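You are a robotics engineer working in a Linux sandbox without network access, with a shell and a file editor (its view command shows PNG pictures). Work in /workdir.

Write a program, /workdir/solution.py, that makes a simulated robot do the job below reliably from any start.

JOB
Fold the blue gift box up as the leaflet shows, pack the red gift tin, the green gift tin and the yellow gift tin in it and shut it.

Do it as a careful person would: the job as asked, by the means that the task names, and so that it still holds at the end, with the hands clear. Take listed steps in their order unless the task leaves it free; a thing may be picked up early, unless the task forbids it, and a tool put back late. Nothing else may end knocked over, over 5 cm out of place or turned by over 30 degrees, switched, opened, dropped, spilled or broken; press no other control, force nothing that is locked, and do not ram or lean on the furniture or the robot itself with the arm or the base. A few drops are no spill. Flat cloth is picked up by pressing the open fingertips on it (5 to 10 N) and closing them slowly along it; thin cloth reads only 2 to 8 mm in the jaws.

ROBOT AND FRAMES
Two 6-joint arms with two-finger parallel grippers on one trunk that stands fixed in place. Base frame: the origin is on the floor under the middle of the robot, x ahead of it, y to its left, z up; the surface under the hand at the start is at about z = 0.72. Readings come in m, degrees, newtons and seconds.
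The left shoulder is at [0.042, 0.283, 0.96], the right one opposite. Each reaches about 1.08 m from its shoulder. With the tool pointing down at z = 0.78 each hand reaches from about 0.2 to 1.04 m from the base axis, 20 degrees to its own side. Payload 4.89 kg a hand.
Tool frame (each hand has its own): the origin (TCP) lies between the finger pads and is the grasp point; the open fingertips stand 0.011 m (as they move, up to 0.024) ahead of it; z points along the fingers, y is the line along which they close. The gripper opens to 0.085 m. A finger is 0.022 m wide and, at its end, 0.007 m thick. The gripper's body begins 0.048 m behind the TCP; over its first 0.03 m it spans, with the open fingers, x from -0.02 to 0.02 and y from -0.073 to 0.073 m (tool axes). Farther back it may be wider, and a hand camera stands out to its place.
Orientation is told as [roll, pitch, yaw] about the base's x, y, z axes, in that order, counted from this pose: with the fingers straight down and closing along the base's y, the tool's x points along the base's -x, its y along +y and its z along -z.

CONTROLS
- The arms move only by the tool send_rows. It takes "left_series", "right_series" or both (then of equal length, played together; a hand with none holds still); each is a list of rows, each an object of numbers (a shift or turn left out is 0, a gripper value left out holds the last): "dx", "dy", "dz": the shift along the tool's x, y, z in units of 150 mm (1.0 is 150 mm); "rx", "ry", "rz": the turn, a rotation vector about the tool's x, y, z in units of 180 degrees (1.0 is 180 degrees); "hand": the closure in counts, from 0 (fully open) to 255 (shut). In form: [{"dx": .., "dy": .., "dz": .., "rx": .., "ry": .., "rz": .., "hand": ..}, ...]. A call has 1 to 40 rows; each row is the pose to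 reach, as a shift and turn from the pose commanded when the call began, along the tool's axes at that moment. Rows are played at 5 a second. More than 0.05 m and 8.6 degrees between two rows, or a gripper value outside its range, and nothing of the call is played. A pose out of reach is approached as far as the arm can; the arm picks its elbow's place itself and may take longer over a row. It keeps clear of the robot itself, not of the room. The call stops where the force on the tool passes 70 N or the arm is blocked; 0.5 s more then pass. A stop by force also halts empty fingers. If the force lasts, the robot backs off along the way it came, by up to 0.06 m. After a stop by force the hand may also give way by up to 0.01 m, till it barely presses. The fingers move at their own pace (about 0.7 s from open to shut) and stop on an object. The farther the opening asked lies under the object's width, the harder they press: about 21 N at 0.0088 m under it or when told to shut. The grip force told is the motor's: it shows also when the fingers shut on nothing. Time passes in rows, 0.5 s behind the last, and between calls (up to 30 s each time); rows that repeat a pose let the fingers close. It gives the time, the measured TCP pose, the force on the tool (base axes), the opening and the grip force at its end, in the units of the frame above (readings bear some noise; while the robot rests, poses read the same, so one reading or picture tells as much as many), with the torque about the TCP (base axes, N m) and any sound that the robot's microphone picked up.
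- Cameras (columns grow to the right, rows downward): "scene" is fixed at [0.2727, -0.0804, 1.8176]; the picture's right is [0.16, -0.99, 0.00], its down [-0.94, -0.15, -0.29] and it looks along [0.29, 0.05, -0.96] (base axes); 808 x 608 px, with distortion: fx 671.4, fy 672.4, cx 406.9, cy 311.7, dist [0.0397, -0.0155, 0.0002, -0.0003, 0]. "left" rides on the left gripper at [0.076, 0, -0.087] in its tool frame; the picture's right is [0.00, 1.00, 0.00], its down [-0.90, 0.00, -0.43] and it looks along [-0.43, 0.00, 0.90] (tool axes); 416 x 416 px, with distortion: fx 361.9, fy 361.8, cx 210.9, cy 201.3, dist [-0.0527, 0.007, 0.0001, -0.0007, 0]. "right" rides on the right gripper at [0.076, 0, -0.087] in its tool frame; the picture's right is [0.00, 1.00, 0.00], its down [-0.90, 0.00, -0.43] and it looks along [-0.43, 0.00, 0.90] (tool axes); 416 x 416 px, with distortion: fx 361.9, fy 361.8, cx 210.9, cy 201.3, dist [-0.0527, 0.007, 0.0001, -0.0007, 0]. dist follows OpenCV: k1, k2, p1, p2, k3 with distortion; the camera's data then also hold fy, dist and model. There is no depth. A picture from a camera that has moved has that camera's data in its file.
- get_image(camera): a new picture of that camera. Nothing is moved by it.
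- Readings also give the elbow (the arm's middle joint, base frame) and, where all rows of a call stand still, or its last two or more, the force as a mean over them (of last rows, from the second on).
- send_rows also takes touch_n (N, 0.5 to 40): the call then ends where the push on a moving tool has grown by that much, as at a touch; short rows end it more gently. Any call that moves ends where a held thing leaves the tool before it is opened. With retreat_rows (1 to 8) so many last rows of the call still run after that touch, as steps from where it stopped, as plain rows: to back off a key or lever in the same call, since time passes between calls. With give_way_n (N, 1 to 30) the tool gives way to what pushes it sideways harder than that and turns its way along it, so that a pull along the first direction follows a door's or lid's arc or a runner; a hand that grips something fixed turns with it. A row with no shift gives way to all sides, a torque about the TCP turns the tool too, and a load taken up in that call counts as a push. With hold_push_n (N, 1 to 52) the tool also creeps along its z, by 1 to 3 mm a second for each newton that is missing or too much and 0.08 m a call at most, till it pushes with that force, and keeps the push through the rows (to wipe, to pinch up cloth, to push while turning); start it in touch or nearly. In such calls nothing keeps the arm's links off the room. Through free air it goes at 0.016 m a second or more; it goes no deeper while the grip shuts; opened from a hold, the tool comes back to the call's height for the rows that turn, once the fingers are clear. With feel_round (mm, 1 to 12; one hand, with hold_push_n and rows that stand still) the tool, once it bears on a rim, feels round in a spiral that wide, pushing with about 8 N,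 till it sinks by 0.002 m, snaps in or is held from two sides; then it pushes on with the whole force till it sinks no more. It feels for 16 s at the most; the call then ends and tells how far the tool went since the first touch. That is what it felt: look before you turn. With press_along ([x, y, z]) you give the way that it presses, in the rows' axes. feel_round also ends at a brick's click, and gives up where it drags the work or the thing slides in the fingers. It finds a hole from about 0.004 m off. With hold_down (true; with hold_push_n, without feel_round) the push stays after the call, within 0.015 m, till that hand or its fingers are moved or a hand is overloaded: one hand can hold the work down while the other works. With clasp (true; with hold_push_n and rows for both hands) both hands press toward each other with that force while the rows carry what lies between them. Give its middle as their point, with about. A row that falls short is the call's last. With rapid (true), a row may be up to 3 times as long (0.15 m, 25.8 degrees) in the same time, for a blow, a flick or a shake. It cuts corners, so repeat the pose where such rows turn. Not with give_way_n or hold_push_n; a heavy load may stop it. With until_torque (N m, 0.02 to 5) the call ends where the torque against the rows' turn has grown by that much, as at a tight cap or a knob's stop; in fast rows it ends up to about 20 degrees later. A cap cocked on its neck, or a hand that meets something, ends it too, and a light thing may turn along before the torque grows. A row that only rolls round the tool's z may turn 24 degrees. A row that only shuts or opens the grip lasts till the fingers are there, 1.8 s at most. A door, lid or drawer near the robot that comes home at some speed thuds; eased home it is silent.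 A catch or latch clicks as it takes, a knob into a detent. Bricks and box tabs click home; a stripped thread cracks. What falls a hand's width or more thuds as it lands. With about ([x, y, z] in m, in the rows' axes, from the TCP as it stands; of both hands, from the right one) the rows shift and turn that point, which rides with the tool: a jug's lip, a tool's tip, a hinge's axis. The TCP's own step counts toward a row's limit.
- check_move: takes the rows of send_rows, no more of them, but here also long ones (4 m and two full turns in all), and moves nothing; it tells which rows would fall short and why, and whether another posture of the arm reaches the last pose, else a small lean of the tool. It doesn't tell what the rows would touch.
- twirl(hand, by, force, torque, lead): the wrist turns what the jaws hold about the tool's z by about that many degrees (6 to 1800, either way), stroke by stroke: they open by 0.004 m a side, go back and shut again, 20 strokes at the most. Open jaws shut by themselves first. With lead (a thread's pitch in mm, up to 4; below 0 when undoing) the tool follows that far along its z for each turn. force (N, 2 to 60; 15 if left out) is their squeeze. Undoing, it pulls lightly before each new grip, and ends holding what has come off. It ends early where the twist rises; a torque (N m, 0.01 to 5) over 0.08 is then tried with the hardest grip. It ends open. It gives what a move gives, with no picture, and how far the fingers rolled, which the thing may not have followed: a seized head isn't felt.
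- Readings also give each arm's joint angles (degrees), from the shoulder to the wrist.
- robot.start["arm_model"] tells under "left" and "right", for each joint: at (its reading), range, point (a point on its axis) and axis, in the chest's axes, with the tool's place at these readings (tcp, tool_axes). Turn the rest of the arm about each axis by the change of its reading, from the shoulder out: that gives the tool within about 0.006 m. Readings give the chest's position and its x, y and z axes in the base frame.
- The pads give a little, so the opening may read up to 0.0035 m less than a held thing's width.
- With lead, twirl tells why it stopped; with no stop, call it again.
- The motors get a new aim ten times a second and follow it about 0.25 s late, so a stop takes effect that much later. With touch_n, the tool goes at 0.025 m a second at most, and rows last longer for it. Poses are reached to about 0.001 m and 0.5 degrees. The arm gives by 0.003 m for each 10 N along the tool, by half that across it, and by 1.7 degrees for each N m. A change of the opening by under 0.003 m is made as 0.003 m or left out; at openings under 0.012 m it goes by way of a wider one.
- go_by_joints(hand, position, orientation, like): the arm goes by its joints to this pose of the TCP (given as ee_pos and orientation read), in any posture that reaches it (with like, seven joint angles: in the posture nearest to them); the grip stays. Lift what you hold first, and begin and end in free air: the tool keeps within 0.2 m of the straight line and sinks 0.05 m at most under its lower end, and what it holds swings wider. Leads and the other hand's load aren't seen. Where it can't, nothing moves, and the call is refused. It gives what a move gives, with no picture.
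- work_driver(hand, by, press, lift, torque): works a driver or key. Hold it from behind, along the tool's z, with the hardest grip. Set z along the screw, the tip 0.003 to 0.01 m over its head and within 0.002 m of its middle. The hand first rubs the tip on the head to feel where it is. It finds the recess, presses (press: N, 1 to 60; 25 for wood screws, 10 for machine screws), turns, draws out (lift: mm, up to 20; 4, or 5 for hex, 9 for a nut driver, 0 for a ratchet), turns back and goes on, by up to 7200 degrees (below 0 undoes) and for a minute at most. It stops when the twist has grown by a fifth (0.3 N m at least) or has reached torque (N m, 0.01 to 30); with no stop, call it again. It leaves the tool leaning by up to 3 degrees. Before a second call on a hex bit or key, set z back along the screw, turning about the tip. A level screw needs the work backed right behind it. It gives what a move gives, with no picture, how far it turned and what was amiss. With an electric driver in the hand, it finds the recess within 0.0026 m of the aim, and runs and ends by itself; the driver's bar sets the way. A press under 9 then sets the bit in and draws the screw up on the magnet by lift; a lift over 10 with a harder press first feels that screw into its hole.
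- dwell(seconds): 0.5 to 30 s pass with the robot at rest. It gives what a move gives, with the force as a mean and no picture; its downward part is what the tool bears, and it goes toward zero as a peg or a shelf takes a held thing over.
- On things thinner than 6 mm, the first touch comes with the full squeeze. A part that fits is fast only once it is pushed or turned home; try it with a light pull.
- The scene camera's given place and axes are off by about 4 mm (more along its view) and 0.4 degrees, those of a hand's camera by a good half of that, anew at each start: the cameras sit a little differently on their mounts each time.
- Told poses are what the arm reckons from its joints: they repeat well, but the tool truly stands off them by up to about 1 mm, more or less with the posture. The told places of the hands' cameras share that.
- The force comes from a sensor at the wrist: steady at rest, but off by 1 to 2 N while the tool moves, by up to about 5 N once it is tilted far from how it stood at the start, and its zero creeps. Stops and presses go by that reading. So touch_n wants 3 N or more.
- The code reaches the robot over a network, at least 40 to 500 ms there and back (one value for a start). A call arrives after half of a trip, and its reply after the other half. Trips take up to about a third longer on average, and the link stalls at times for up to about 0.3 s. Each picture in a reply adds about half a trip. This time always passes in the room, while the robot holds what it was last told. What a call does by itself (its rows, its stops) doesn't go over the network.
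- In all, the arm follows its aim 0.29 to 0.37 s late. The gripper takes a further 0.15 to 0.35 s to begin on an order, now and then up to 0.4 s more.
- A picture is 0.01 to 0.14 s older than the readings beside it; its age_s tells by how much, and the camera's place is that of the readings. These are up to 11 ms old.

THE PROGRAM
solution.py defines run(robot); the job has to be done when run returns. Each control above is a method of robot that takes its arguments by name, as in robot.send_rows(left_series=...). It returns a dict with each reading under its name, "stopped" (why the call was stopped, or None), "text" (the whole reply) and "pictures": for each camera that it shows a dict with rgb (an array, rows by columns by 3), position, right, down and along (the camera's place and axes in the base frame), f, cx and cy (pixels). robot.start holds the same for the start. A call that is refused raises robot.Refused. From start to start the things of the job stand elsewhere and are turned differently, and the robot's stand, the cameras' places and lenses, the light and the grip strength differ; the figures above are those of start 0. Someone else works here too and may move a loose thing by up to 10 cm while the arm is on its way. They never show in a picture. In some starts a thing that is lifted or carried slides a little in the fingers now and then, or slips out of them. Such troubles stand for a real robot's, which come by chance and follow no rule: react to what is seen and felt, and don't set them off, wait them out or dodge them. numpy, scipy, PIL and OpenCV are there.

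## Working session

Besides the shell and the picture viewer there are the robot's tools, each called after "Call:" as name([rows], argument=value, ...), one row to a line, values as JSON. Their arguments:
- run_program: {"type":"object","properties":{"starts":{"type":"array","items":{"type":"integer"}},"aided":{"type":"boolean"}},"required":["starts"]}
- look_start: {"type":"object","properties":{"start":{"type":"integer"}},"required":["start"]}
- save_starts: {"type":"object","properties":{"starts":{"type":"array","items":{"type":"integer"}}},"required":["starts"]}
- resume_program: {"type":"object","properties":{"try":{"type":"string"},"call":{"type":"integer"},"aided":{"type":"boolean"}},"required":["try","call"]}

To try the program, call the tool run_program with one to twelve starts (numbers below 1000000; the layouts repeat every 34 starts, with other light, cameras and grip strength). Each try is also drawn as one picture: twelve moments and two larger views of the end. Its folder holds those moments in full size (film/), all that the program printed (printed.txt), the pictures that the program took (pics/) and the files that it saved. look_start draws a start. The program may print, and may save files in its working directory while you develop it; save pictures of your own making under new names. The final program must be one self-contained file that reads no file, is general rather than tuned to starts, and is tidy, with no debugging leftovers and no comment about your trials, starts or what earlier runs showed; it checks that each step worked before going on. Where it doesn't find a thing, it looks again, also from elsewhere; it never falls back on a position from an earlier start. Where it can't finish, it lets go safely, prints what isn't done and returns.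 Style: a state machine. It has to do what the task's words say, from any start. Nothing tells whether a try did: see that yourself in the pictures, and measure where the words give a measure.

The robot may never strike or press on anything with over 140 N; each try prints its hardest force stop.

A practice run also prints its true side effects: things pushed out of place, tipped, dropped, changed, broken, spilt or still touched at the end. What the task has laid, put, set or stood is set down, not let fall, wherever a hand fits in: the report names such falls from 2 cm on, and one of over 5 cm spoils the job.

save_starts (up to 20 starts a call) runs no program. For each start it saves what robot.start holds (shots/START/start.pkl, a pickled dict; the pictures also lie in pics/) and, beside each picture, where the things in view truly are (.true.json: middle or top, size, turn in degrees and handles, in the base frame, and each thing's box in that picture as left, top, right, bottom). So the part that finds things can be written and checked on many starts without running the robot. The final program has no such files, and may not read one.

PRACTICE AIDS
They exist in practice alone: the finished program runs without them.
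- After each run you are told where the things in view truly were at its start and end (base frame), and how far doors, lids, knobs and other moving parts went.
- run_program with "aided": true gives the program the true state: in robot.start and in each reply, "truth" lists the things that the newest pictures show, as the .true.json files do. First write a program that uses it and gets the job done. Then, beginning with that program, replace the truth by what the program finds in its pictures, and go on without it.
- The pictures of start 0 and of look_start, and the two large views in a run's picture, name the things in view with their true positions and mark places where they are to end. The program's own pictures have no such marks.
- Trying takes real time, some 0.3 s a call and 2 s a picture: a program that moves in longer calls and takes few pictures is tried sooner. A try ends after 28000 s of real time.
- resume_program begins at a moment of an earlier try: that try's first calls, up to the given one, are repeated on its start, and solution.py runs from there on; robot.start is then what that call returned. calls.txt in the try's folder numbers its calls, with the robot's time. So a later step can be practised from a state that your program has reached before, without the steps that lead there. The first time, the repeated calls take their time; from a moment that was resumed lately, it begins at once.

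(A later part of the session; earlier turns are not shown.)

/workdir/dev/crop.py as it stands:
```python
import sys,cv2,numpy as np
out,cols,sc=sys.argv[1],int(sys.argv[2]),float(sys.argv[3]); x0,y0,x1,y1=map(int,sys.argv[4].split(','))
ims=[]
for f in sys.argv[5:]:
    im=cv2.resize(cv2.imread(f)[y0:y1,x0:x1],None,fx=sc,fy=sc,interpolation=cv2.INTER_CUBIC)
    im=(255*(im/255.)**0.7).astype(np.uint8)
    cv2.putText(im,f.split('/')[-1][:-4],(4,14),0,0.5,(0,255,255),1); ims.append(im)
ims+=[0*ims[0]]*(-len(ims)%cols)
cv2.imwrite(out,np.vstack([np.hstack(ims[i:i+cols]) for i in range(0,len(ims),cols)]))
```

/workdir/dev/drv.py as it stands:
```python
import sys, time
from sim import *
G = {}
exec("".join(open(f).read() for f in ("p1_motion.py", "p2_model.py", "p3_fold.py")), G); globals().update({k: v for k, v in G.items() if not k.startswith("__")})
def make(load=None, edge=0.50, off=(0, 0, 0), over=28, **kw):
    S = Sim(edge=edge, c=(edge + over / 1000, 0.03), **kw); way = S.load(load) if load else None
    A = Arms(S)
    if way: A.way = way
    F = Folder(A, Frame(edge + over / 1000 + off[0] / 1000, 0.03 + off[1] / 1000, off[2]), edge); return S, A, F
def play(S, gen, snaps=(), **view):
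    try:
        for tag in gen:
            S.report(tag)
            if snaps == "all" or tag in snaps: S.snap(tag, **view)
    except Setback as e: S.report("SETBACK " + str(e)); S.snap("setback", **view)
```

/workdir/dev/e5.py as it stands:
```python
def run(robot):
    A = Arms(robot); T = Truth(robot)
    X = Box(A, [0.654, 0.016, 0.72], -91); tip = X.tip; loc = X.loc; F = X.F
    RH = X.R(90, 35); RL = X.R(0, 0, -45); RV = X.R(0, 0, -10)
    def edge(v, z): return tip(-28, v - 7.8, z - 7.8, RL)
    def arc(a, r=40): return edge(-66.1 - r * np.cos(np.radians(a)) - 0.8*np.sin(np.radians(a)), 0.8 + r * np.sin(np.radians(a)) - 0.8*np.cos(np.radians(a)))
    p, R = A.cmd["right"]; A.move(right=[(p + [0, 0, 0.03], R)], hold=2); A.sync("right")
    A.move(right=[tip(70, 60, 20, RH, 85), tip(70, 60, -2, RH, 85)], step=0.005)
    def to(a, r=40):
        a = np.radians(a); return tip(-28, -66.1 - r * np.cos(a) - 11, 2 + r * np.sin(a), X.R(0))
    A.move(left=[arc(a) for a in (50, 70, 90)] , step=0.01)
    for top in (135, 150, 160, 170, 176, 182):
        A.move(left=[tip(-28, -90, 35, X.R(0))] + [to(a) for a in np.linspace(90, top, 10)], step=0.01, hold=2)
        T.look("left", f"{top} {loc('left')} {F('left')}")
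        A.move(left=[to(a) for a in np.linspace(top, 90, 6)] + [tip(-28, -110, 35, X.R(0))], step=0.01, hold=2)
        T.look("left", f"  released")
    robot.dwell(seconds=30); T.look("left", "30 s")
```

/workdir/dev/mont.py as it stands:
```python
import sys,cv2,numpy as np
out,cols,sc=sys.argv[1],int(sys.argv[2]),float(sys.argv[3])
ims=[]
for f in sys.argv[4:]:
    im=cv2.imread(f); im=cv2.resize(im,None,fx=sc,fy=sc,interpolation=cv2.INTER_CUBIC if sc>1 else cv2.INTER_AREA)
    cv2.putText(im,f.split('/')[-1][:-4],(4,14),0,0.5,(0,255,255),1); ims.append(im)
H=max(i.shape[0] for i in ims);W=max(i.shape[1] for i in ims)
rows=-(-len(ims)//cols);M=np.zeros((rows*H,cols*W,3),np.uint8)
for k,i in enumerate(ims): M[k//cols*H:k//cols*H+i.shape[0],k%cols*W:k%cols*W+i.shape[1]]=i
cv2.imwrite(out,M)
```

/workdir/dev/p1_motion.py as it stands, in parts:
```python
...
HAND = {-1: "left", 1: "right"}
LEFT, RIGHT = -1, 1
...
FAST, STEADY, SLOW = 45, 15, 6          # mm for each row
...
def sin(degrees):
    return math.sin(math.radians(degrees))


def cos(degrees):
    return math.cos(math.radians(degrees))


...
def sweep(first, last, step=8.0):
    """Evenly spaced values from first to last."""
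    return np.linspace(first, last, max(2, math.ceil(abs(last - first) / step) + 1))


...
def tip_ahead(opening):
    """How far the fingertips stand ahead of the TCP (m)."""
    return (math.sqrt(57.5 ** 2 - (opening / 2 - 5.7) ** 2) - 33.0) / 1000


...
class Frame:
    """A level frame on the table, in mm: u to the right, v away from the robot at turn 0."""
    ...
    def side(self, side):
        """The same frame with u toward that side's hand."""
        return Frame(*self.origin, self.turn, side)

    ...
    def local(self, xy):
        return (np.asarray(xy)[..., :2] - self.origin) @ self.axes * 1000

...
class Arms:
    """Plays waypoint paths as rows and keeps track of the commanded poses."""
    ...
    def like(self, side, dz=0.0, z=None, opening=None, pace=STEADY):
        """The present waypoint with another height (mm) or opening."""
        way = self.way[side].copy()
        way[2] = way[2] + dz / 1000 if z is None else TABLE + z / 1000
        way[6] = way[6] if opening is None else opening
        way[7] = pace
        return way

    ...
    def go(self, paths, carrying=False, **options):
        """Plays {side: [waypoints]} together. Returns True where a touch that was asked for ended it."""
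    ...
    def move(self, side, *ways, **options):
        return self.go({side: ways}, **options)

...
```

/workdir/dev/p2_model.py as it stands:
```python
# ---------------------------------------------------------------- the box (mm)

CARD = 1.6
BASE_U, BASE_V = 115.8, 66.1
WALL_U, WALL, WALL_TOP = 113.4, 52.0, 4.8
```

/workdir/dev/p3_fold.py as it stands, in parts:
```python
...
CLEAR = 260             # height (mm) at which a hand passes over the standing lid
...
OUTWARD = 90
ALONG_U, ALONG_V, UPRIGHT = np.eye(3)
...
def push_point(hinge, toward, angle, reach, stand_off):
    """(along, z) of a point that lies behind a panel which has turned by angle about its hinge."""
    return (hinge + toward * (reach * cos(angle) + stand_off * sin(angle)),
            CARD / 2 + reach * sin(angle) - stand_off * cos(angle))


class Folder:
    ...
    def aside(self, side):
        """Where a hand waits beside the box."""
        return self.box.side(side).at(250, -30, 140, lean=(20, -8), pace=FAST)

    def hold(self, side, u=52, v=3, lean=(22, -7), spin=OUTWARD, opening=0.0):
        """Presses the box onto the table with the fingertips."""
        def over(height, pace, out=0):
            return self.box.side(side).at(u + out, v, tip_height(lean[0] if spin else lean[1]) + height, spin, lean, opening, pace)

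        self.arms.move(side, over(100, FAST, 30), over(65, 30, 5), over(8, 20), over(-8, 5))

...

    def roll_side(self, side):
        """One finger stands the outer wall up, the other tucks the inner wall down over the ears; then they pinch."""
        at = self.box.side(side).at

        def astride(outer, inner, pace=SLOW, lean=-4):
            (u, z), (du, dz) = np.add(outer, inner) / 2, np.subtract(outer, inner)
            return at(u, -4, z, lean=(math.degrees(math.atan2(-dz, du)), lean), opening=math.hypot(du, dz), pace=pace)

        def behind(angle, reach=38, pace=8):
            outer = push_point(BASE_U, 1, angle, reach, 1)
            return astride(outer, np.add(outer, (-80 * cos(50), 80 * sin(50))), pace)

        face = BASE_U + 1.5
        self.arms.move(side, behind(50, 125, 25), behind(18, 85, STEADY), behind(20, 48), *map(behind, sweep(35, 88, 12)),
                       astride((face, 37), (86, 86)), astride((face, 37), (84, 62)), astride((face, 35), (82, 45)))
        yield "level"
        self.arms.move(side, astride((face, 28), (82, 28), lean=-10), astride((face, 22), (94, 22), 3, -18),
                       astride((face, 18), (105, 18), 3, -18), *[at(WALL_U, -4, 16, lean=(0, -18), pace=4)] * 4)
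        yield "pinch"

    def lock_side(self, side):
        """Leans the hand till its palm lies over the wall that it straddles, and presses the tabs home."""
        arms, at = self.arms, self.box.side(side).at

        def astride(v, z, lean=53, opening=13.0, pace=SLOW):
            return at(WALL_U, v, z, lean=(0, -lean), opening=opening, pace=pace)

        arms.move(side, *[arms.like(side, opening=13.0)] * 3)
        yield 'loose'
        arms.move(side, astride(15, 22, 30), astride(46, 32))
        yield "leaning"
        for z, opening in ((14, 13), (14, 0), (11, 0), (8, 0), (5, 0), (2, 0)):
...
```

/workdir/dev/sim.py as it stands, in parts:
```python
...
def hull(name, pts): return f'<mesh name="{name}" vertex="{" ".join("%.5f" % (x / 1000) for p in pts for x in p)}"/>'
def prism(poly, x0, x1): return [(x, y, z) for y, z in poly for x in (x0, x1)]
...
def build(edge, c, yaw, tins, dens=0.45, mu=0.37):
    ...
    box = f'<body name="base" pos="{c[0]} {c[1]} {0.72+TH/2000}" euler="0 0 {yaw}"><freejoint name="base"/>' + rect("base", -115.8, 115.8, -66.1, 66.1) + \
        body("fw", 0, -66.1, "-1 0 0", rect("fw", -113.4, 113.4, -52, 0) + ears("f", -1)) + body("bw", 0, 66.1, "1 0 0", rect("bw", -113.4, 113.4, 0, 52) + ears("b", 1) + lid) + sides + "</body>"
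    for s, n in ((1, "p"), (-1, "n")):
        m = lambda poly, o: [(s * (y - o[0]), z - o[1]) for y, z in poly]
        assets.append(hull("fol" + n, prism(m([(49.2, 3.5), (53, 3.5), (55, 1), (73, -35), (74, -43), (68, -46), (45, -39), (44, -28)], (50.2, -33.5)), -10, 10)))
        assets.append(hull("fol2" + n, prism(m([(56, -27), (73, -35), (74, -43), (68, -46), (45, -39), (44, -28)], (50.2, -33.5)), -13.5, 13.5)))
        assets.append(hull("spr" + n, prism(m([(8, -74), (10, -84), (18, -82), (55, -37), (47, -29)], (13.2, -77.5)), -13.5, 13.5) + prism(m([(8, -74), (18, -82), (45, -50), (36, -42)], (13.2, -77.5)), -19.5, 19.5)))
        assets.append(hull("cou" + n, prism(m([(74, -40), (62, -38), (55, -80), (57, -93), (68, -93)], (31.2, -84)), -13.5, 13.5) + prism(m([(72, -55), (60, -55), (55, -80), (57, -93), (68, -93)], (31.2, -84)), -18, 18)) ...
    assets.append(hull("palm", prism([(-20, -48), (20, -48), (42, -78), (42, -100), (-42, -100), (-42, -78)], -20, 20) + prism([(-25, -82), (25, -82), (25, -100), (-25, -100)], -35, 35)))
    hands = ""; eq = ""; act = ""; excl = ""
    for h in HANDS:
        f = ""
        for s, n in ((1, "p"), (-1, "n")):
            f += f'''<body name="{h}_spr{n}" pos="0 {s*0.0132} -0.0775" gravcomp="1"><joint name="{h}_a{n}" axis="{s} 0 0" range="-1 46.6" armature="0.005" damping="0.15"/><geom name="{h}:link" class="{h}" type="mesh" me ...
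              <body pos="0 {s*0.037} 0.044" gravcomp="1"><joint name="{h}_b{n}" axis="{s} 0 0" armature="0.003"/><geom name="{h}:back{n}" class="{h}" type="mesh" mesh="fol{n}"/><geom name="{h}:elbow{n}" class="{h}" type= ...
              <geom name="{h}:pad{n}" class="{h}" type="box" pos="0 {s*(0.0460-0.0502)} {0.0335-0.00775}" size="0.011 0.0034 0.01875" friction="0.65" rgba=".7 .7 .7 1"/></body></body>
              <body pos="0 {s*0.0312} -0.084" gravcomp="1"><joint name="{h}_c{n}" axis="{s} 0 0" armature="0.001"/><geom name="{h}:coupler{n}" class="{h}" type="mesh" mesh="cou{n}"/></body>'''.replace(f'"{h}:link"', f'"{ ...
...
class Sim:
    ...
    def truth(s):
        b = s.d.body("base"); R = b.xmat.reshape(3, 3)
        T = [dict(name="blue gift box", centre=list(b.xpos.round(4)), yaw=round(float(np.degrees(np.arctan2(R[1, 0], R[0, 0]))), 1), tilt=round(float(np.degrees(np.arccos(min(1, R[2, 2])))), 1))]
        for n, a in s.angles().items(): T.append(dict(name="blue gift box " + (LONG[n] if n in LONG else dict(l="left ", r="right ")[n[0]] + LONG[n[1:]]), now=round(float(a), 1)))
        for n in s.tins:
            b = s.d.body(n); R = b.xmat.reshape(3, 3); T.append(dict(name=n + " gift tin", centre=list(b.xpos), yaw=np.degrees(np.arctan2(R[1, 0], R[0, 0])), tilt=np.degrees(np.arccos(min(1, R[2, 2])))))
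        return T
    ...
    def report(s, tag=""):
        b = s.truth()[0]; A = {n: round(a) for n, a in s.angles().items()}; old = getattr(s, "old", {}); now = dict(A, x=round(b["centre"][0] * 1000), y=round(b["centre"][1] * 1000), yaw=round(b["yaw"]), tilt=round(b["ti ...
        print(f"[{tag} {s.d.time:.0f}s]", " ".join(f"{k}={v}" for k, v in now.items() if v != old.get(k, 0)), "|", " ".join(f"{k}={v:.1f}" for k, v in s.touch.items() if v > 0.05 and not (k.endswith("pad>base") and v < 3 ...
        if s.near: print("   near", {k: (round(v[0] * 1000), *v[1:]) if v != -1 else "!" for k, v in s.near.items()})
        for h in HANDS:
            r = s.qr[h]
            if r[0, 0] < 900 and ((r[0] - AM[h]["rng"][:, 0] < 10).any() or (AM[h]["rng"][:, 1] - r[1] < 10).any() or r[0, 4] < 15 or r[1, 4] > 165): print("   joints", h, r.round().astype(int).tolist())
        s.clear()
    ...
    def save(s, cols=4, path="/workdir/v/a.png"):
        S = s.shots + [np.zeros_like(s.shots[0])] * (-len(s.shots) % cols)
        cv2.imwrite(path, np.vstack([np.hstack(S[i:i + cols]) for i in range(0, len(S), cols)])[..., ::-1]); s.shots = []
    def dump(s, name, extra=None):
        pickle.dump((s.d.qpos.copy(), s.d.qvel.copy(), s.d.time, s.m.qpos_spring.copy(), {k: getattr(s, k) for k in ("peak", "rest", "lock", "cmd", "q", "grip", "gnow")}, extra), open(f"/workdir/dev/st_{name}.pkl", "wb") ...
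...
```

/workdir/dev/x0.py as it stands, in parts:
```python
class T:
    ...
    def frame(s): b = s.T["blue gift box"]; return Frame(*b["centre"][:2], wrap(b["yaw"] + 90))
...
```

```bash
cd /workdir/dev; python - <<'E'
s=open('sim.py').read()
s=s.replace('''assets.append(hull("palm", prism([(-20, -48), (20, -48), (42, -78), (42, -100), (-42, -100), (-42, -78)], -20, 20) + prism([(-25, -82), (25, -82), (25, -100), (-25, -100)], -35, 35)))''',
'''assets.append(hull("palm", prism([(-20, -48.5), (20, -48.5), (42, -78), (42, -100), (-42, -100), (-42, -78)], -11, 11) + prism([(42, -78), (42, -100), (-42, -100), (-42, -78)], -20, 20) + prism([(-25, -86), (25, -86), (25, -100), (-25, -100)], -35, 35)))''')
open('sim.py','w').write(s)
s=open('p3_fold.py').read()
i=s.index('    def roll_side')
s=s[:i]+'''    def roll_side(self, side):
        """One finger stands the outer wall up and the other tucks the inner wall in. Then the hand leans
        till its palm bears on the top of the wall, and the jaws push the tabs into their slots."""
        arms, at = self.arms, self.box.side(side).at

        def astride(outer, inner, pace=SLOW, lean=4):
            (u, z), (du, dz) = np.add(outer, inner) / 2, np.subtract(outer, inner)
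            return at(u, -4, z, lean=(math.degrees(math.atan2(-dz, du)), -lean), opening=math.hypot(du, dz), pace=pace)

        def behind(angle, reach=38, pace=8):
            outer = push_point(BASE_U, 1, angle, reach, 1)
            return astride(outer, np.add(outer, (-80 * cos(50), 80 * sin(50))), pace)

        def palm(opening, z, lean=53, pace=4, u=None):
            back = 49 + 1000 * tip_ahead(opening)
            return at(face - max(opening, 6.4) / 2 if u is None else u, -19 + back * sin(lean) + 11 * cos(lean), z - back * cos(lean) + 11 * sin(lean),
                      lean=(0, -lean), opening=opening, pace=pace)

        face = BASE_U + 1.5
        arms.move(side, behind(50, 125, 25), behind(18, 85, STEADY), behind(20, 48), *map(behind, sweep(35, 88, 12)),
                  astride((face, 37), (86, 86)), astride((face, 37), (84, 62)), astride((face, 35), (82, 45)))
        yield "level"
        for step in PATH:
            arms.move(side, *[palm(*step)] * 2)
            yield str(step)
            if arms.clicks: break
        arms.move(side, *[arms.like(side, opening=24)] * 3, palm(24, 70))
        arms.move(side, at(WALL_U, 0, 90, lean=(0, -30), opening=30, pace=25), self.aside(side))
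        yield "free"
PATH = []
'''
open('p3_fold.py','w').write(s)
E
cat > t4.py <<'E'
from drv import *
import drv
for w,off,path in ((70,(0,0,0),[(38,76,60),(38,62,62),(38,52,62),(30,50,58),(20,48,55),(13,45),(0,45)]),(70,(0,0,0),[(40,62,60),(40,52,53),(30,50),(20,48),(13,45),(0,45)]),):
    G["PATH"][:]=path; sd=RIGHT
    S,A,F=make(edge=0.555,over=25,off=off,angles=dict(bw=w,fw=w,lfe=77,lbe=77,rfe=77,rbe=77,row=34,rwt=5,riw=51))
    A.go({s:[F.aside(s)] for s in HAND}); F.hold(-sd); S.report("start")
    play(S,F.roll_side(sd))
E
python t4.py
```

```text
[start 6s] fw=70 bw=69 lid=-1 lfe=77 rfe=77 lbe=77 rbe=77 row=34 rwt=5 riw=51 x=580 y=30 yaw=-90 lock= | 
[level 13s] fw=77 bw=77 rfe=106 rbe=109 row=95 rwt=11 riw=79 | r:pad>row=2.2 r:pad>riw=23.4
[(38, 76, 60) 15s] fw=78 bw=78 rfe=91 rbe=91 row=91 rwt=12 riw=104 x=603 y=32 yaw=-75 | r:pad>riw=32.1 r:pad>rwt=1.2
[(38, 62, 62) 17s] rwt=14 riw=108 | r:pad>rwt=6.1 r:pad>riw=12.0 r:elbown>rwt=2.3 r:linkn>rwt=3.4 r:linkn>riw=6.5
[(38, 52, 62) 18s] rfe=92 rbe=92 rwt=16 | r:linkn>rwt=14.7 r:pad>rwt=7.6 r:pad>riw=11.5 r:linkn>riw=14.4
[(30, 50, 58) 19s] rfe=89 rbe=89 row=90 rwt=18 riw=112 | r:linkn>rwt=22.2 r:pad>rwt=14.0 r:pad>riw=24.2 r:linkn>riw=9.8
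[SETBACK a move was stopped: right: the force on the tool passed its limit 20s] bw=79 rwt=17 riw=113 | r:linkn>rwt=29.8 r:pad>rwt=10.7 r:pad>riw=35.1 r:linkn>riw=2.8
[start 6s] fw=70 bw=69 lid=-1 lfe=77 rfe=77 lbe=77 rbe=77 row=34 rwt=5 riw=51 x=580 y=30 yaw=-90 lock= | 
[level 13s] fw=77 bw=77 rfe=106 rbe=109 row=95 rwt=11 riw=79 | r:pad>row=2.2 r:pad>riw=23.4
[SETBACK a move was stopped: right: the force on the tool passed its limit 15s] rfe=104 rbe=107 row=94 rwt=13 riw=78 x=603 y=35 yaw=-77 | r:pad>riw=59.8
```

```bash
cd /workdir; python dev/mont.py v/a.png 6 0.33 $(for i in $(seq 0 33); do echo shots/$i/pics/000_scene.png; done); python dev/mont.py v/b.png 3 1.0 runs/022_start31/pics/$(ls runs/022_start31/pics | grep _left.png | tail -1) runs/017_start31/pics/126_left.png runs/017_start31/pics/127_right.png; python dev/crop.py v/c.png 2 1.8 230,130,630,480 runs/022_start31/pics/$(ls runs/022_start31/pics | grep _scene.png | tail -1) runs/017_start31/pics/125_scene.png
```

```text
(no output)
```

View /workdir/v/a.png

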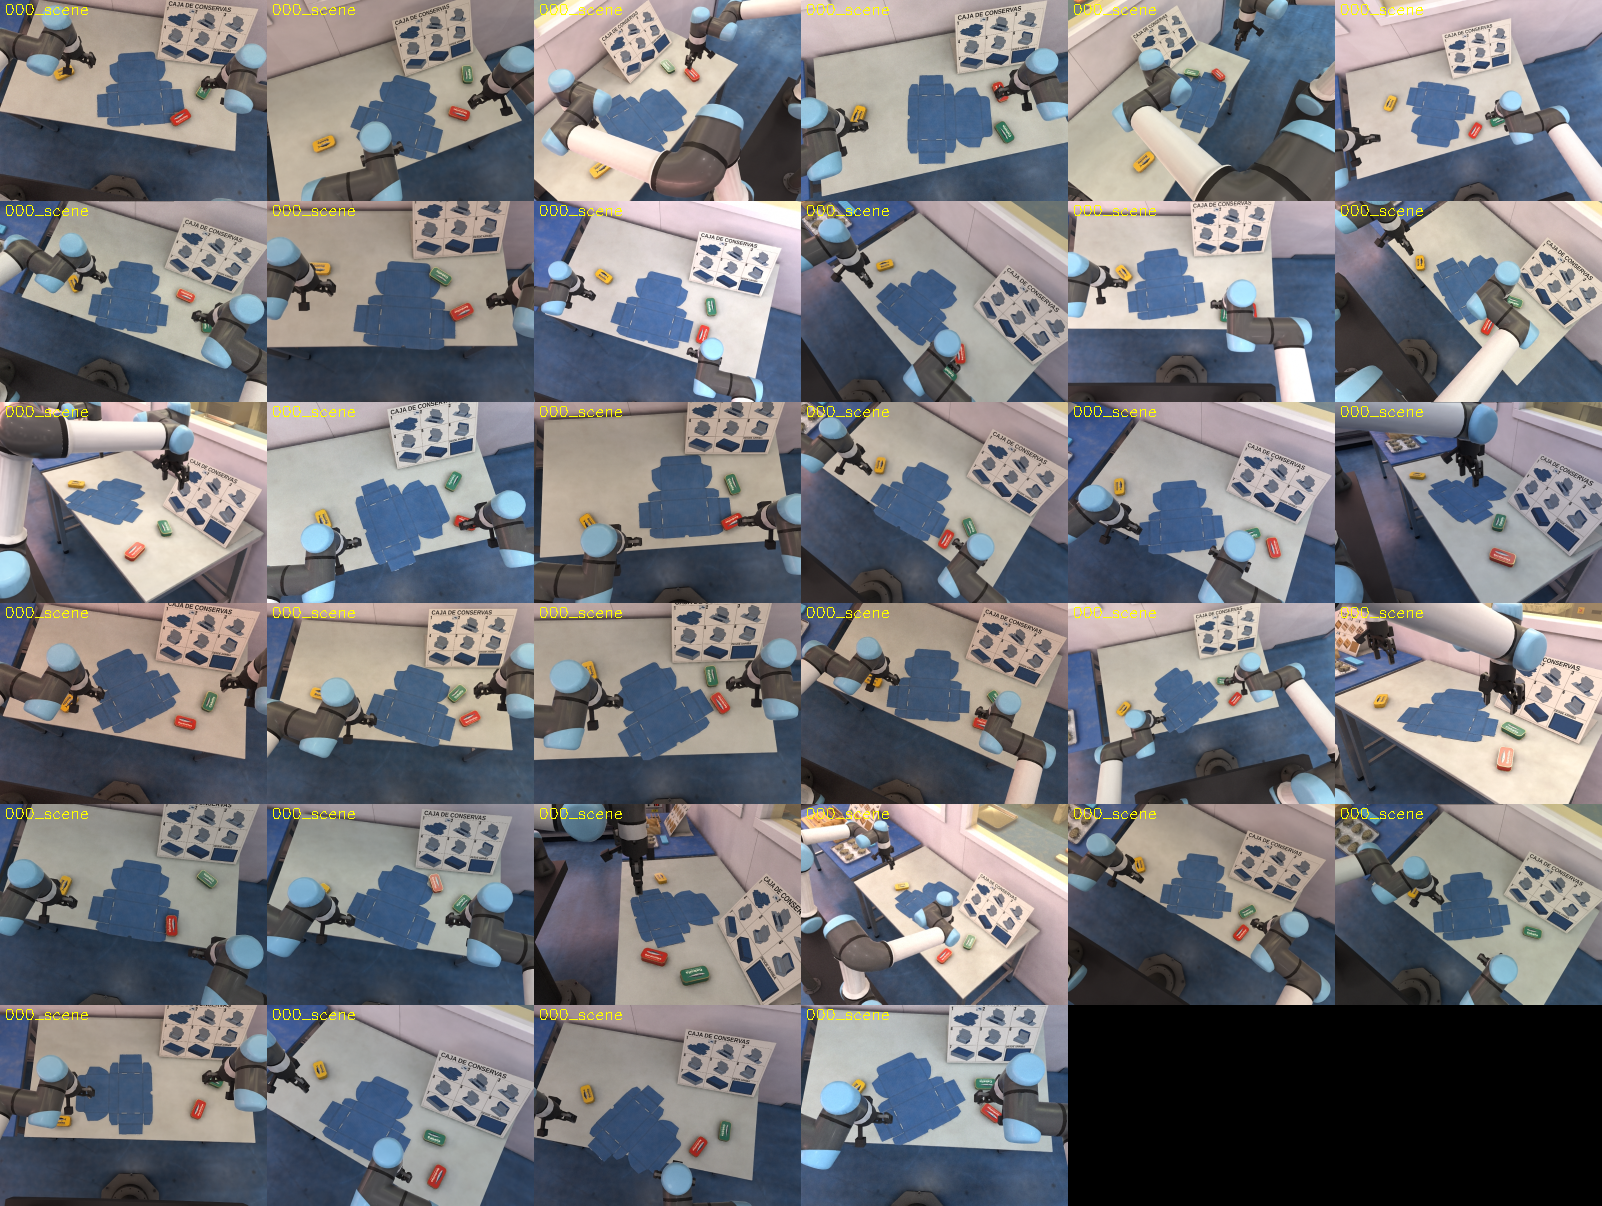

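View /workdir/v/b.png

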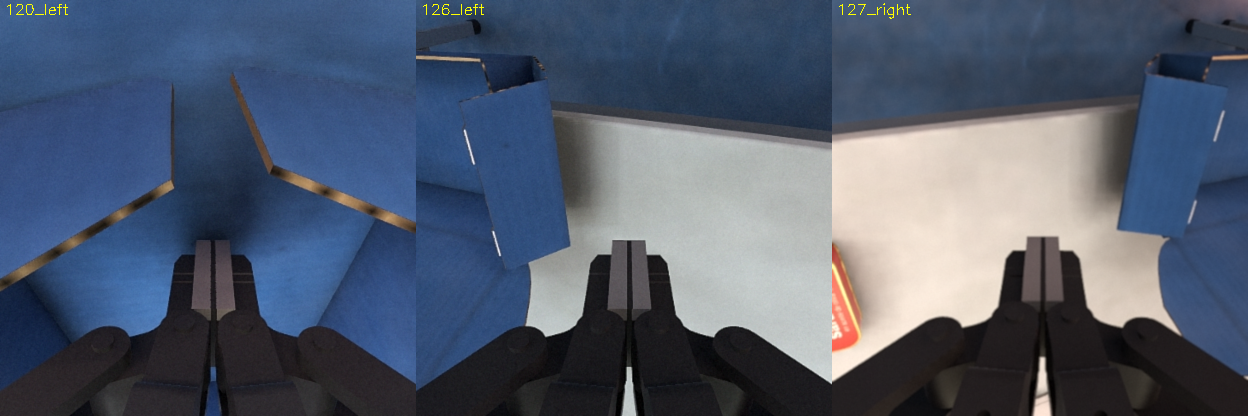

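View /workdir/v/c.png

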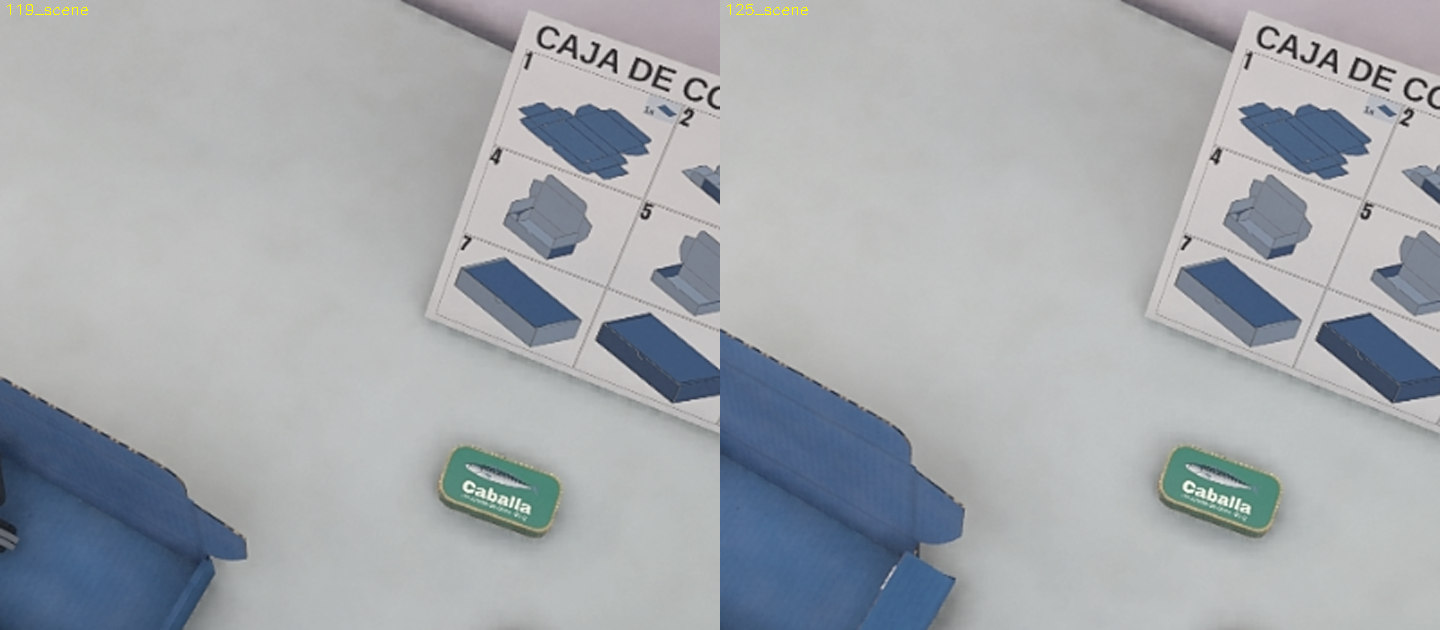

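```bash
cd /workdir/dev; cat > p2_model.py <<'E'
# ---------------------------------------------------------------- the box (mm)

CARD = 1.6
BASE_U, BASE_V = 115.8, 66.1
WALL_U, WALL, WALL_TOP = 113.4, 52.0, 4.8
LID_U, LID, FLAP = 107.4, 129.7, 46.9
RIM = WALL + CARD / 2
TIN_LENGTH, TIN_WIDTH, TIN_HEIGHT = 102.0, 54.0, 22.0


E
python - <<'E'
s=open('p3_fold.py').read()
i=s.index('    def roll_side')
s=s[:i]+'''    def press_ears(self, side):
        """Presses both ears of a side down, which stands the front and back walls upright and holds the box."""
        def over(u, z, opening, pace):
            return self.box.side(side).at(u, -2, z, OUTWARD, (14, 0), opening, pace)

        self.arms.move(side, over(135, 110, 52, FAST), over(123, 70, 52, 20), over(123, 54, 52, 8), over(122, 46, 38, 4), over(122, 33, 27, 4))
        yield "ears"

    def roll_side(self, side):
        """One finger stands the outer wall up and the other tucks the inner wall down over the ears."""
        at = self.box.side(side).at

        def astride(outer, inner, pace=SLOW):
            (u, z), (du, dz) = np.add(outer, inner) / 2, np.subtract(outer, inner)
            return at(u, -4, z, lean=(math.degrees(math.atan2(-dz, du)), -4), opening=math.hypot(du, dz), pace=pace)

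        def behind(angle, reach=38, pace=8):
            outer = push_point(BASE_U, 1, angle, reach, 1)
            return astride(outer, np.add(outer, (-80 * cos(50), 80 * sin(50))), pace)

        face = BASE_U + 1.5
        self.arms.move(side, behind(50, 125, 25), behind(18, 85, STEADY), behind(20, 48), *map(behind, sweep(35, 88, 12)),
                       astride((face, 37), (86, 86)), astride((face, 37), (84, 62)), astride((face, 35), (82, 45)))
        yield "level"
        self.arms.move(side, astride((face, 28), (82, 28)), astride((face, 22), (94, 22), 4), astride((face + 3, 20), (104, 20), 4))
        yield "down"

    def lock_side(self, side):
        """Leans the hand till its palm bears on the top of the wall; the jaws then push the tabs into their slots."""
        arms, at = self.arms, self.box.side(side).at

        def astride(z, opening=16.0, pace=3):
            return at(WALL_U, 47, z, lean=(0, -53), opening=opening, pace=pace)

        heard = arms.clicks
        arms.move(side, at(WALL_U, 18, 23, lean=(0, -30), opening=16, pace=SLOW), astride(31, pace=SLOW), astride(20, pace=SLOW), astride(9))
        yield "palm"
        arms.move(side, *[astride(9, 0)] * 4)
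        yield "shut"
        if arms.clicks == heard:
            arms.move(side, astride(1, 0), *[astride(1, 16)] * 4)
            yield "harder"
        arms.move(side, *[arms.like(side, opening=20)] * 3, astride(31, 20, SLOW), at(WALL_U, 5, 28, lean=(0, -15), opening=20, pace=STEADY))
        yield "open"

    def drag(self, side, goal):
        """Pinches the locked side wall that the hand straddles and slides the box to the goal."""
        def astride(frame, opening, z=28, pace=10):
            return frame.side(side).at(WALL_U, 5, z, lean=(0, -15), opening=opening, pace=pace)

        self.arms.move(side, *[astride(self.box, 0)] * 4, *[astride(goal, 0)] * 2, *[astride(goal, 24)] * 4)
        self.box = goal
        yield "dragged"

    def leave_wall(self, side):
        self.arms.move(side, self.arms.like(side, z=85, pace=20), self.aside(side))

    def pinch_lid(self, side, lid_angle=87):
        """Takes the standing lid by its tuck flap."""
        def over(z, opening, pace):
            return self.box.side(side).at(40 + 0.2 * (z - 180), BASE_V + 200 * cos(lid_angle), z, OUTWARD, (11, 0), opening, pace)

        self.arms.move(side, self.arms.like(side, z=CLEAR, pace=FAST), over(CLEAR, 75, FAST), over(180, 75, 20), *[over(180, 0, 20)] * 5)
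        yield "pinch"

    def release_lid(self, side):
        arms = self.arms
        arms.move(side, *[arms.like(side, opening=50)] * 4, arms.like(side, z=CLEAR, opening=50, pace=25),
                  self.box.side(side).at(250, -30, CLEAR, lean=(20, -8), pace=FAST))

    def fold_wing(self, side, lid_angle=87, most=158):
        """Sweeps a wing of the standing lid far in, so that it springs back to nearly square."""
        root = np.array([LID_U, BASE_V + 125 * cos(lid_angle), 125])

        def behind(angle, pace=10, reach=30, lift=0):
            along, normal = cos(angle) * ALONG_U - sin(angle) * ALONG_V, -cos(angle) * ALONG_V - sin(angle) * ALONG_U
            stand_off = 11 * abs(cos(angle)) + 6 * abs(sin(angle))
            return self.box.side(side).at(*root + reach * along - stand_off * normal + lift * UPRIGHT,
                                          lean=(50, np.interp(angle, [30, 120], [0, -20])), pace=pace)

        self.arms.move(side, behind(0, FAST, 140, 30), behind(-25, 25, 80), behind(-40, STEADY, 36), *map(behind, sweep(-20, most, 15)), behind(most))
        yield "over"
        self.arms.move(side, *[behind(angle, 20) for angle in sweep(most, 65, 25)], behind(50, 25, 65, 10), behind(25, 30, 130, 30))
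        yield "rest"

    def fold_flap(self, lid_angle=87, most=140):
        """The left hand backs the lid from the front while the right one folds the tuck flap over and down."""
        arms = self.arms
        hinge = BASE_V + (RIM + LID) * cos(lid_angle)

        def backing(gap, pace):
            return self.box.side(LEFT).at(5 + 0.3 * gap, hinge - 5 - gap, 146 + 0.25 * gap, lean=(22, -62), pace=pace)

        def behind(angle, pace=8, reach=36, lift=0):
            stand_off = CARD + 11 * abs(cos(angle)) + 3 * sin(angle)
            return self.box.side(RIGHT).at(10, hinge - reach * sin(angle) + stand_off * cos(angle),
                                           RIM + LID + reach * cos(angle) + stand_off * sin(angle) + lift, lean=(18, 0), pace=pace)

        arms.move(RIGHT, arms.like(RIGHT, z=CLEAR, pace=FAST), behind(-40, FAST, lift=70))
        arms.move(LEFT, backing(170, FAST), backing(40, 30), backing(0, 10))
        arms.move(RIGHT, behind(-40, STEADY), *map(behind, sweep(-20, 85, 12)))
        yield "square"
        arms.move(LEFT, backing(40, STEADY), backing(170, 30), self.aside(LEFT))
        arms.move(RIGHT, *map(behind, sweep(85, most, 10)), behind(most))
        yield "over"
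        arms.move(RIGHT, *[behind(angle, STEADY) for angle in sweep(most, 55, 20)], behind(55, 25, lift=30))
        yield "rest"

    def shut_lid(self):
        """The right hand lowers the lid and tucks its flap in behind the front wall; the left one backs the box."""
        arms, at = self.arms, self.box.side(RIGHT).at

        def on_lid(angle, reach, off=CARD):
            return np.array([BASE_V - reach * cos(angle) + off * sin(angle), RIM + reach * sin(angle) + off * cos(angle)])

        def on_flap(angle, fold, reach=27):
            return on_lid(angle, LID + reach * cos(fold) + CARD * sin(fold), -reach * sin(fold) + CARD * cos(fold))

        def astride(rear, front, pace=SLOW):
            (v, z), (dv, dz) = (rear + front) / 2, rear - front
            return at(5, v, z, OUTWARD, (8, math.degrees(math.atan2(-dz, dv))), math.hypot(dv, dz), pace)

        def lowering(angle, pace=10):
            rear, lean = on_lid(angle, LID - 36, np.interp(angle, [60, 90], [CARD, 10])), np.interp(angle, [30, 70], [8, 0])
            return astride(rear, rear - 84 * np.array([cos(lean), sin(lean)]), pace)

        def tucking(angle, fold):
            return astride(on_lid(angle, LID - 36), on_flap(angle, fold), 3)

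        def backing(gap, z, pace):
            return self.box.side(LEFT).at(-2 + max(0, z - 28), BASE_V + 12 + gap, z, lean=(45, 4), pace=pace)

        above = lowering(100, FAST) + [0, 0, 0.09, 0, 0, 0, 0, 0]
        arms.move(RIGHT, above, lowering(100, STEADY), *map(lowering, sweep(92, 60, 6)))
        yield "60"
        arms.move(RIGHT, *map(lowering, sweep(60, 30, 5)))
        yield "30"
        arms.move(LEFT, self.box.side(LEFT).at(230, 90, 130, lean=(45, 4), pace=FAST), backing(20, 90, FAST), backing(15, 28, 20), backing(1, 28, SLOW))
        arms.move(RIGHT, *[tucking(30, 72)] * 2, tucking(29, 85), tucking(28, 97), *[tucking(27, 108)] * 2)
        yield "tucked"
        arms.move(RIGHT, tucking(22, 108), tucking(17, 106))
        yield "in"
        rear = on_lid(17, LID - 36)
        arms.move(RIGHT, *[astride(rear, rear - 70 * np.array([cos(15), sin(15)]))] * 3,
                  *[astride(on_lid(angle, LID - 36), on_lid(angle, LID - 36) - 70 * np.array([cos(15), sin(15)])) for angle in sweep(17, 0, 4)])
        yield "down"
        arms.go({LEFT: [backing(15, 28, STEADY), backing(20, 90, 25), self.aside(LEFT)], RIGHT: [arms.like(RIGHT, dz=20), arms.like(RIGHT, z=100)]})
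        yield "free"

    def press_lid(self):
        at = self.box.side(RIGHT).at
        self.arms.move(RIGHT, at(0, -48, 95, pace=30), at(0, -48, 64, pace=10), *[at(0, -48, 46, pace=3)] * 2)
        yield "pressed"
        self.arms.move(RIGHT, at(0, -48, 64, pace=SLOW), at(0, -48, 110, pace=30), self.aside(RIGHT))
        yield "end"

    def spread(self, side):
        """Opens the jaws between two packed tins, which pushes them apart to make room for the third."""
        def between(z, opening, pace):
            return self.box.at(0, 4, z, lean=(0, -10), opening=opening, pace=pace)

        self.arms.move(side, between(100, 0, FAST), between(40, 0, 20), between(12, 0, 8), *[between(12, opening, 8) for opening in sweep(14, 66, 7)],
                       *[between(12, 66, 8)] * 2, *[between(12, 50, 8)] * 2, between(100, 50, 20))
        yield "spread"
'''
open('p3_fold.py','w').write(s)
E
cat > t4.py <<'E'
from drv import *
for w,off in ((72,(0,0,0)),(76,(2,-3,1.5)),(76,(-2,3,-1.5))):
    sd=RIGHT
    S,A,F=make(edge=0.555,over=24,off=off,angles=dict(bw=w,fw=w,lfe=77,lbe=77,rfe=77,rbe=77,row=34,rwt=5,riw=51))
    A.go({s:[F.aside(s)] for s in HAND}); S.report("start"); play(S,F.press_ears(-sd))
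    play(S,F.roll_side(sd)); play(S,F.lock_side(sd))
E
python t4.py
```

```text
[start 2s] fw=72 bw=72 lfe=77 rfe=77 lbe=77 rbe=77 row=34 rwt=5 riw=51 x=579 y=30 yaw=-90 lock= | 
[ears 7s] fw=90 bw=88 rfe=87 rbe=83 row=31 | l:pad>lfe=19.0 l:pad>lbe=14.4
[level 13s] lfe=83 rfe=88 lbe=82 rbe=86 low=7 row=57 rwt=4 riw=71 y=31 tilt=7 | l:pad>lfe=19.3 l:pad>lbe=15.2 r:pad>row=15.5 r:palm>riw=1.1 r:linkp>riw=32.6 r:linkn>rwt=12.9 r:linkn>riw=3.8
[down 15s] fw=91 lfe=80 rfe=89 lbe=80 rbe=87 low=4 row=62 rwt=8 riw=78 y=30 tilt=4 | l:pad>lfe=18.8 l:pad>lbe=14.8 r:pad>row=16.8 r:linkn>rwt=11.6 r:linkp>riw=33.8 r:linkn>riw=5.5 r:back>rwt=7.1 r:elbown>rwt=8.0
[palm 18s] bw=89 lid=-1 lfe=76 lbe=79 llw=-1 low=0 row=53 rwt=41 riw=77 x=586 y=31 yaw=-87 tilt=0 | l:pad>lfe=20.5 l:pad>lbe=25.9 r:pad>row=5.4 r:linkn>rwt=3.7 r:back>rwt=5.6 r:elbown>rwt=9.7 r:pad>rwt=30.8 r:linkp>riw=34.5 r:linkn>riw=18.5 l:couplerp>llw=0.5
[shut 20s] rwt=42 riw=76 | l:pad>lfe=19.8 l:pad>lbe=12.0 r:pad>row=3.3 r:linkn>rwt=5.2 r:pad>rwt=25.3 r:linkp>riw=8.5 r:linkn>riw=17.4
[harder 21s] lid=0 lfe=82 lbe=84 rbe=86 llw=0 row=42 rwt=60 riw=62 y=35 | l:pad>lfe=20.1 l:pad>lbe=15.9 r:pad>row=5.2 r:linkn>rwt=7.2 r:pad>rwt=25.6 r:linkp>riw=14.9 r:linkn>riw=22.1 r:palm>riw=3.2
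[open 25s] lfe=85 lbe=85 rbe=88 row=72 rwt=18 riw=26 x=581 y=36 yaw=-89 | l:pad>lfe=18.0 l:pad>lbe=17.1 r:pad>row=3.4 r:linkn>rwt=7.8 r:pad>rwt=42.2 r:palm>riw=29.2 r:linkp>riw=42.4 r:linkn>riw=24.9 r:pad>riw=4.9
[start 2s] fw=76 bw=76 lfe=77 rfe=77 lbe=77 rbe=77 row=34 rwt=5 riw=51 x=579 y=30 yaw=-90 lock= | 
[ears 7s] fw=91 bw=86 lid=-1 rfe=89 lbe=78 rbe=81 row=31 | l:pad>lfe=25.1 l:pad>lbe=10.0
[level 13s] bw=87 lid=0 rbe=89 row=90 rwt=14 riw=100 | l:pad>lfe=25.3 l:pad>lbe=5.7 r:pad>row=1.6 r:pad>riw=1.8
[down 15s] rfe=90 rbe=90 row=91 rwt=29 riw=143 | l:pad>lfe=25.6 l:pad>lbe=5.7 r:pad>riw=3.1
[palm 18s] lfe=72 lbe=82 rbe=89 row=90 rwt=53 riw=127 x=602 y=32 yaw=-79 | l:pad>lfe=24.5 l:pad>lbe=12.1 r:pad>riw=14.9 r:linkp>fw=13.6 r:palm>rwt=7.4
[shut 20s] lbe=81 rbe=90 row=91 rwt=52 riw=128 | r:linkp>fw=22.3 l:pad>lfe=24.2 l:pad>lbe=5.5 r:linkn>row=24.0 r:palm>rwt=9.0 r:pad>riw=25.4
[harder 21s] bw=88 rbe=89 row=89 rwt=70 riw=111 | r:linkp>fw=27.1 l:pad>lfe=23.6 l:pad>lbe=5.9 r:linkn>row=23.9 r:palm>rwt=9.7 r:pad>riw=26.5
[open 25s] bw=90 lid=-2 rfe=89 lbe=72 llw=-1 low=1 rwt=48 riw=114 x=578 y=24 yaw=-91 tilt=3 | r:linkp>fw=28.0 l:pad>lfe=25.0 l:pad>lbe=7.8 r:palm>rwt=8.6 r:pad>riw=2.8
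[start 2s] fw=76 bw=76 lfe=77 rfe=77 lbe=77 rbe=77 row=34 rwt=5 riw=51 x=579 y=30 yaw=-90 lock= | 
[ears 7s] fw=90 bw=89 lid=-1 rfe=86 rbe=85 row=31 | l:pad>lfe=16.0 l:pad>lbe=14.5
[level 13s] lid=0 lfe=83 rfe=88 lbe=82 rbe=88 low=7 row=61 riw=68 y=31 tilt=6 | l:pad>lfe=16.6 l:pad>lbe=15.2 l:couplerp>llw=0.1 r:pad>row=15.7 r:pad>rwt=0.3 r:palm>riw=0.4 r:linkp>riw=32.1 r:linkn>rwt=15.7 r:linkn>riw=3.0
[down 15s] bw=90 lid=-1 lfe=79 rfe=89 lbe=79 llw=-1 low=3 row=67 riw=77 y=30 tilt=3 | l:pad>lfe=16.1 l:pad>lbe=14.6 r:pad>row=17.1 r:linkn>rwt=12.5 r:linkp>riw=32.2 r:linkn>riw=4.7 l:couplerp>llw=0.2 r:back>rwt=4.8 r:elbown>rwt=7.9
[palm 18s] lid=-2 lfe=84 rfe=88 lbe=86 llw=-2 low=0 row=49 rwt=49 riw=70 x=587 y=36 yaw=-86 tilt=0 | l:pad>lfe=17.9 l:pad>lbe=22.0 r:pad>row=7.9 r:linkn>rwt=2.8 r:back>rwt=5.2 r:elbown>rwt=12.4 r:pad>rwt=30.5 r:palm>riw=1.5 r:linkp>riw=33.4 r:linkn>riw=18.8 l:couplerp>llw=0.5
[shut 20s] riw=69 | l:pad>lfe=16.0 l:pad>lbe=15.9 l:couplerp>llw=0.2 r:pad>row=2.9 r:linkn>rwt=3.7 r:pad>rwt=27.9 r:linkp>riw=9.6 r:linkn>riw=14.5
[harder 21s] lfe=91 rfe=87 lbe=93 rbe=87 row=40 rwt=60 riw=62 x=586 y=42 | l:pad>lfe=16.1 l:pad>lbe=16.1 l:couplerp>llw=0.2 r:pad>row=2.3 r:linkn>rwt=4.0 r:pad>rwt=28.2 r:linkp>riw=21.0 r:linkn>riw=15.5 r:palm>riw=5.3
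[open 25s] fw=91 lfe=97 rfe=89 lbe=97 rbe=88 row=67 rwt=22 riw=26 x=580 y=45 yaw=-89 | l:pad>lfe=16.0 l:pad>lbe=16.8 l:couplerp>llw=0.3 r:linkn>rwt=5.3 r:pad>rwt=44.2 r:palm>riw=31.4 r:linkp>riw=44.0 r:linkn>riw=20.3 r:pad>riw=6.9 r:pad>rbe=3.8
```

```bash
cd /workdir/dev; cat > t6.py <<'E'
from drv import *
E=0.5; c=(E+0.11,0.03)
S=Sim(edge=E,c=c,yaw=-90,tins=dict(red=(c[0]+.004,c[1]+.046,0),green=(c[0]+.004,c[1]-.046,0)),angles=dict(bw=87,fw=87,lfe=90,lbe=90,rfe=90,rbe=90,row=90,rwt=90,riw=90,low=90,lwt=90,liw=90))
A=Arms(S); F=Folder(A,Frame(*c,0),E)
A.go({s:[F.aside(s)] for s in HAND}); S.report("start")
play(S,F.spread(RIGHT)); print([(F.box.local(t["centre"]).round(1),round(t["yaw"])) for t in S.truth()[-2:]]); A.move(RIGHT,F.aside(RIGHT))
V=dict(az=-130,el=25,dist=0.8,at=(0,20,110))
for sd in (RIGHT,LEFT):
    play(S,F.pinch_lid(-sd)); play(S,F.fold_wing(sd),("over",) if sd>0 else (),**V); F.release_lid(-sd); S.report("released")
A.move(LEFT,F.aside(LEFT))
V=dict(az=-10,el=10,dist=0.8,at=(0,20,110))
play(S,F.fold_flap(),"all",**V); S.dump("flap",A.way)
play(S,F.shut_lid(),"all",**V); play(S,F.press_lid(),"all",**V); S.save(4)
E
python t6.py
```

```text
[start 2s] fw=87 bw=87 lfe=90 rfe=90 lbe=90 rbe=90 low=90 row=90 lwt=90 rwt=90 liw=90 riw=90 x=610 y=30 yaw=-90 lock=lr | 
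[spread 8s]  | 
[(array([-73.5,   5.1]), -5), (array([73.5,  5.1]), 5)]
[pinch 15s] bw=85 lid=2 tf=3 | l:pad>tf=11.7 l:pad>lid=30.0
[over 22s] rlw=151 y=31 | l:pad>lid=30.6 l:pad>tf=15.5 r:pad>rlw=2.6
[rest 25s] bw=86 lid=3 tf=2 rlw=78 x=612 y=30 | l:pad>lid=29.6 r:pad>rlw=1.6 l:pad>tf=13.3
[released 29s] bw=87 lid=0 tf=0 rlw=77 | 
[pinch 35s] bw=86 lid=2 tf=2 | r:pad>tf=10.8 r:pad>lid=29.4
[over 41s] llw=150 y=29 | r:pad>lid=29.4 r:pad>tf=15.6 l:pad>llw=2.5
[rest 44s] lid=3 llw=77 x=613 y=30 | r:pad>lid=27.7 l:pad>llw=1.5 r:pad>tf=17.2
[released 48s] bw=87 lid=0 tf=0 | 
[square 60s] bw=91 lid=11 tf=60 x=643 y=34 yaw=-98 | l:pad>lid=3.0 r:pad>tf=6.6 l:couplern>tf=3.8
   near {'arms': (0, 'left:couplern', 'right:padn', 58.9)}
[over 66s] lid=9 tf=126 | r:pad>tf=5.1
   near {'arms': (11, 'left:elbown', 'right:padp', 60.4)}
[rest 68s] bw=88 lid=2 tf=65 | r:pad>tf=2.6
[60 75s] bw=86 lid=-3 tf=78 | r:pad>tf=18.7 r:back>tf=1.4 r:couplern>tf=0.6
[30 77s]  | 
[SETBACK a move was stopped: left: the force on the tool passed its limit 80s] bw=85 lid=-4 lfe=89 llw=79 x=637 y=-50 yaw=-110 | l:pad>llw=0.9 l:back>llw=1.0 l:pad>lwt=62.8
[pressed 85s] lfe=90 | l:back>llw=0.4 l:pad>lwt=2.6
[end 87s]  | l:back>llw=0.4 l:pad>lwt=2.5
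```

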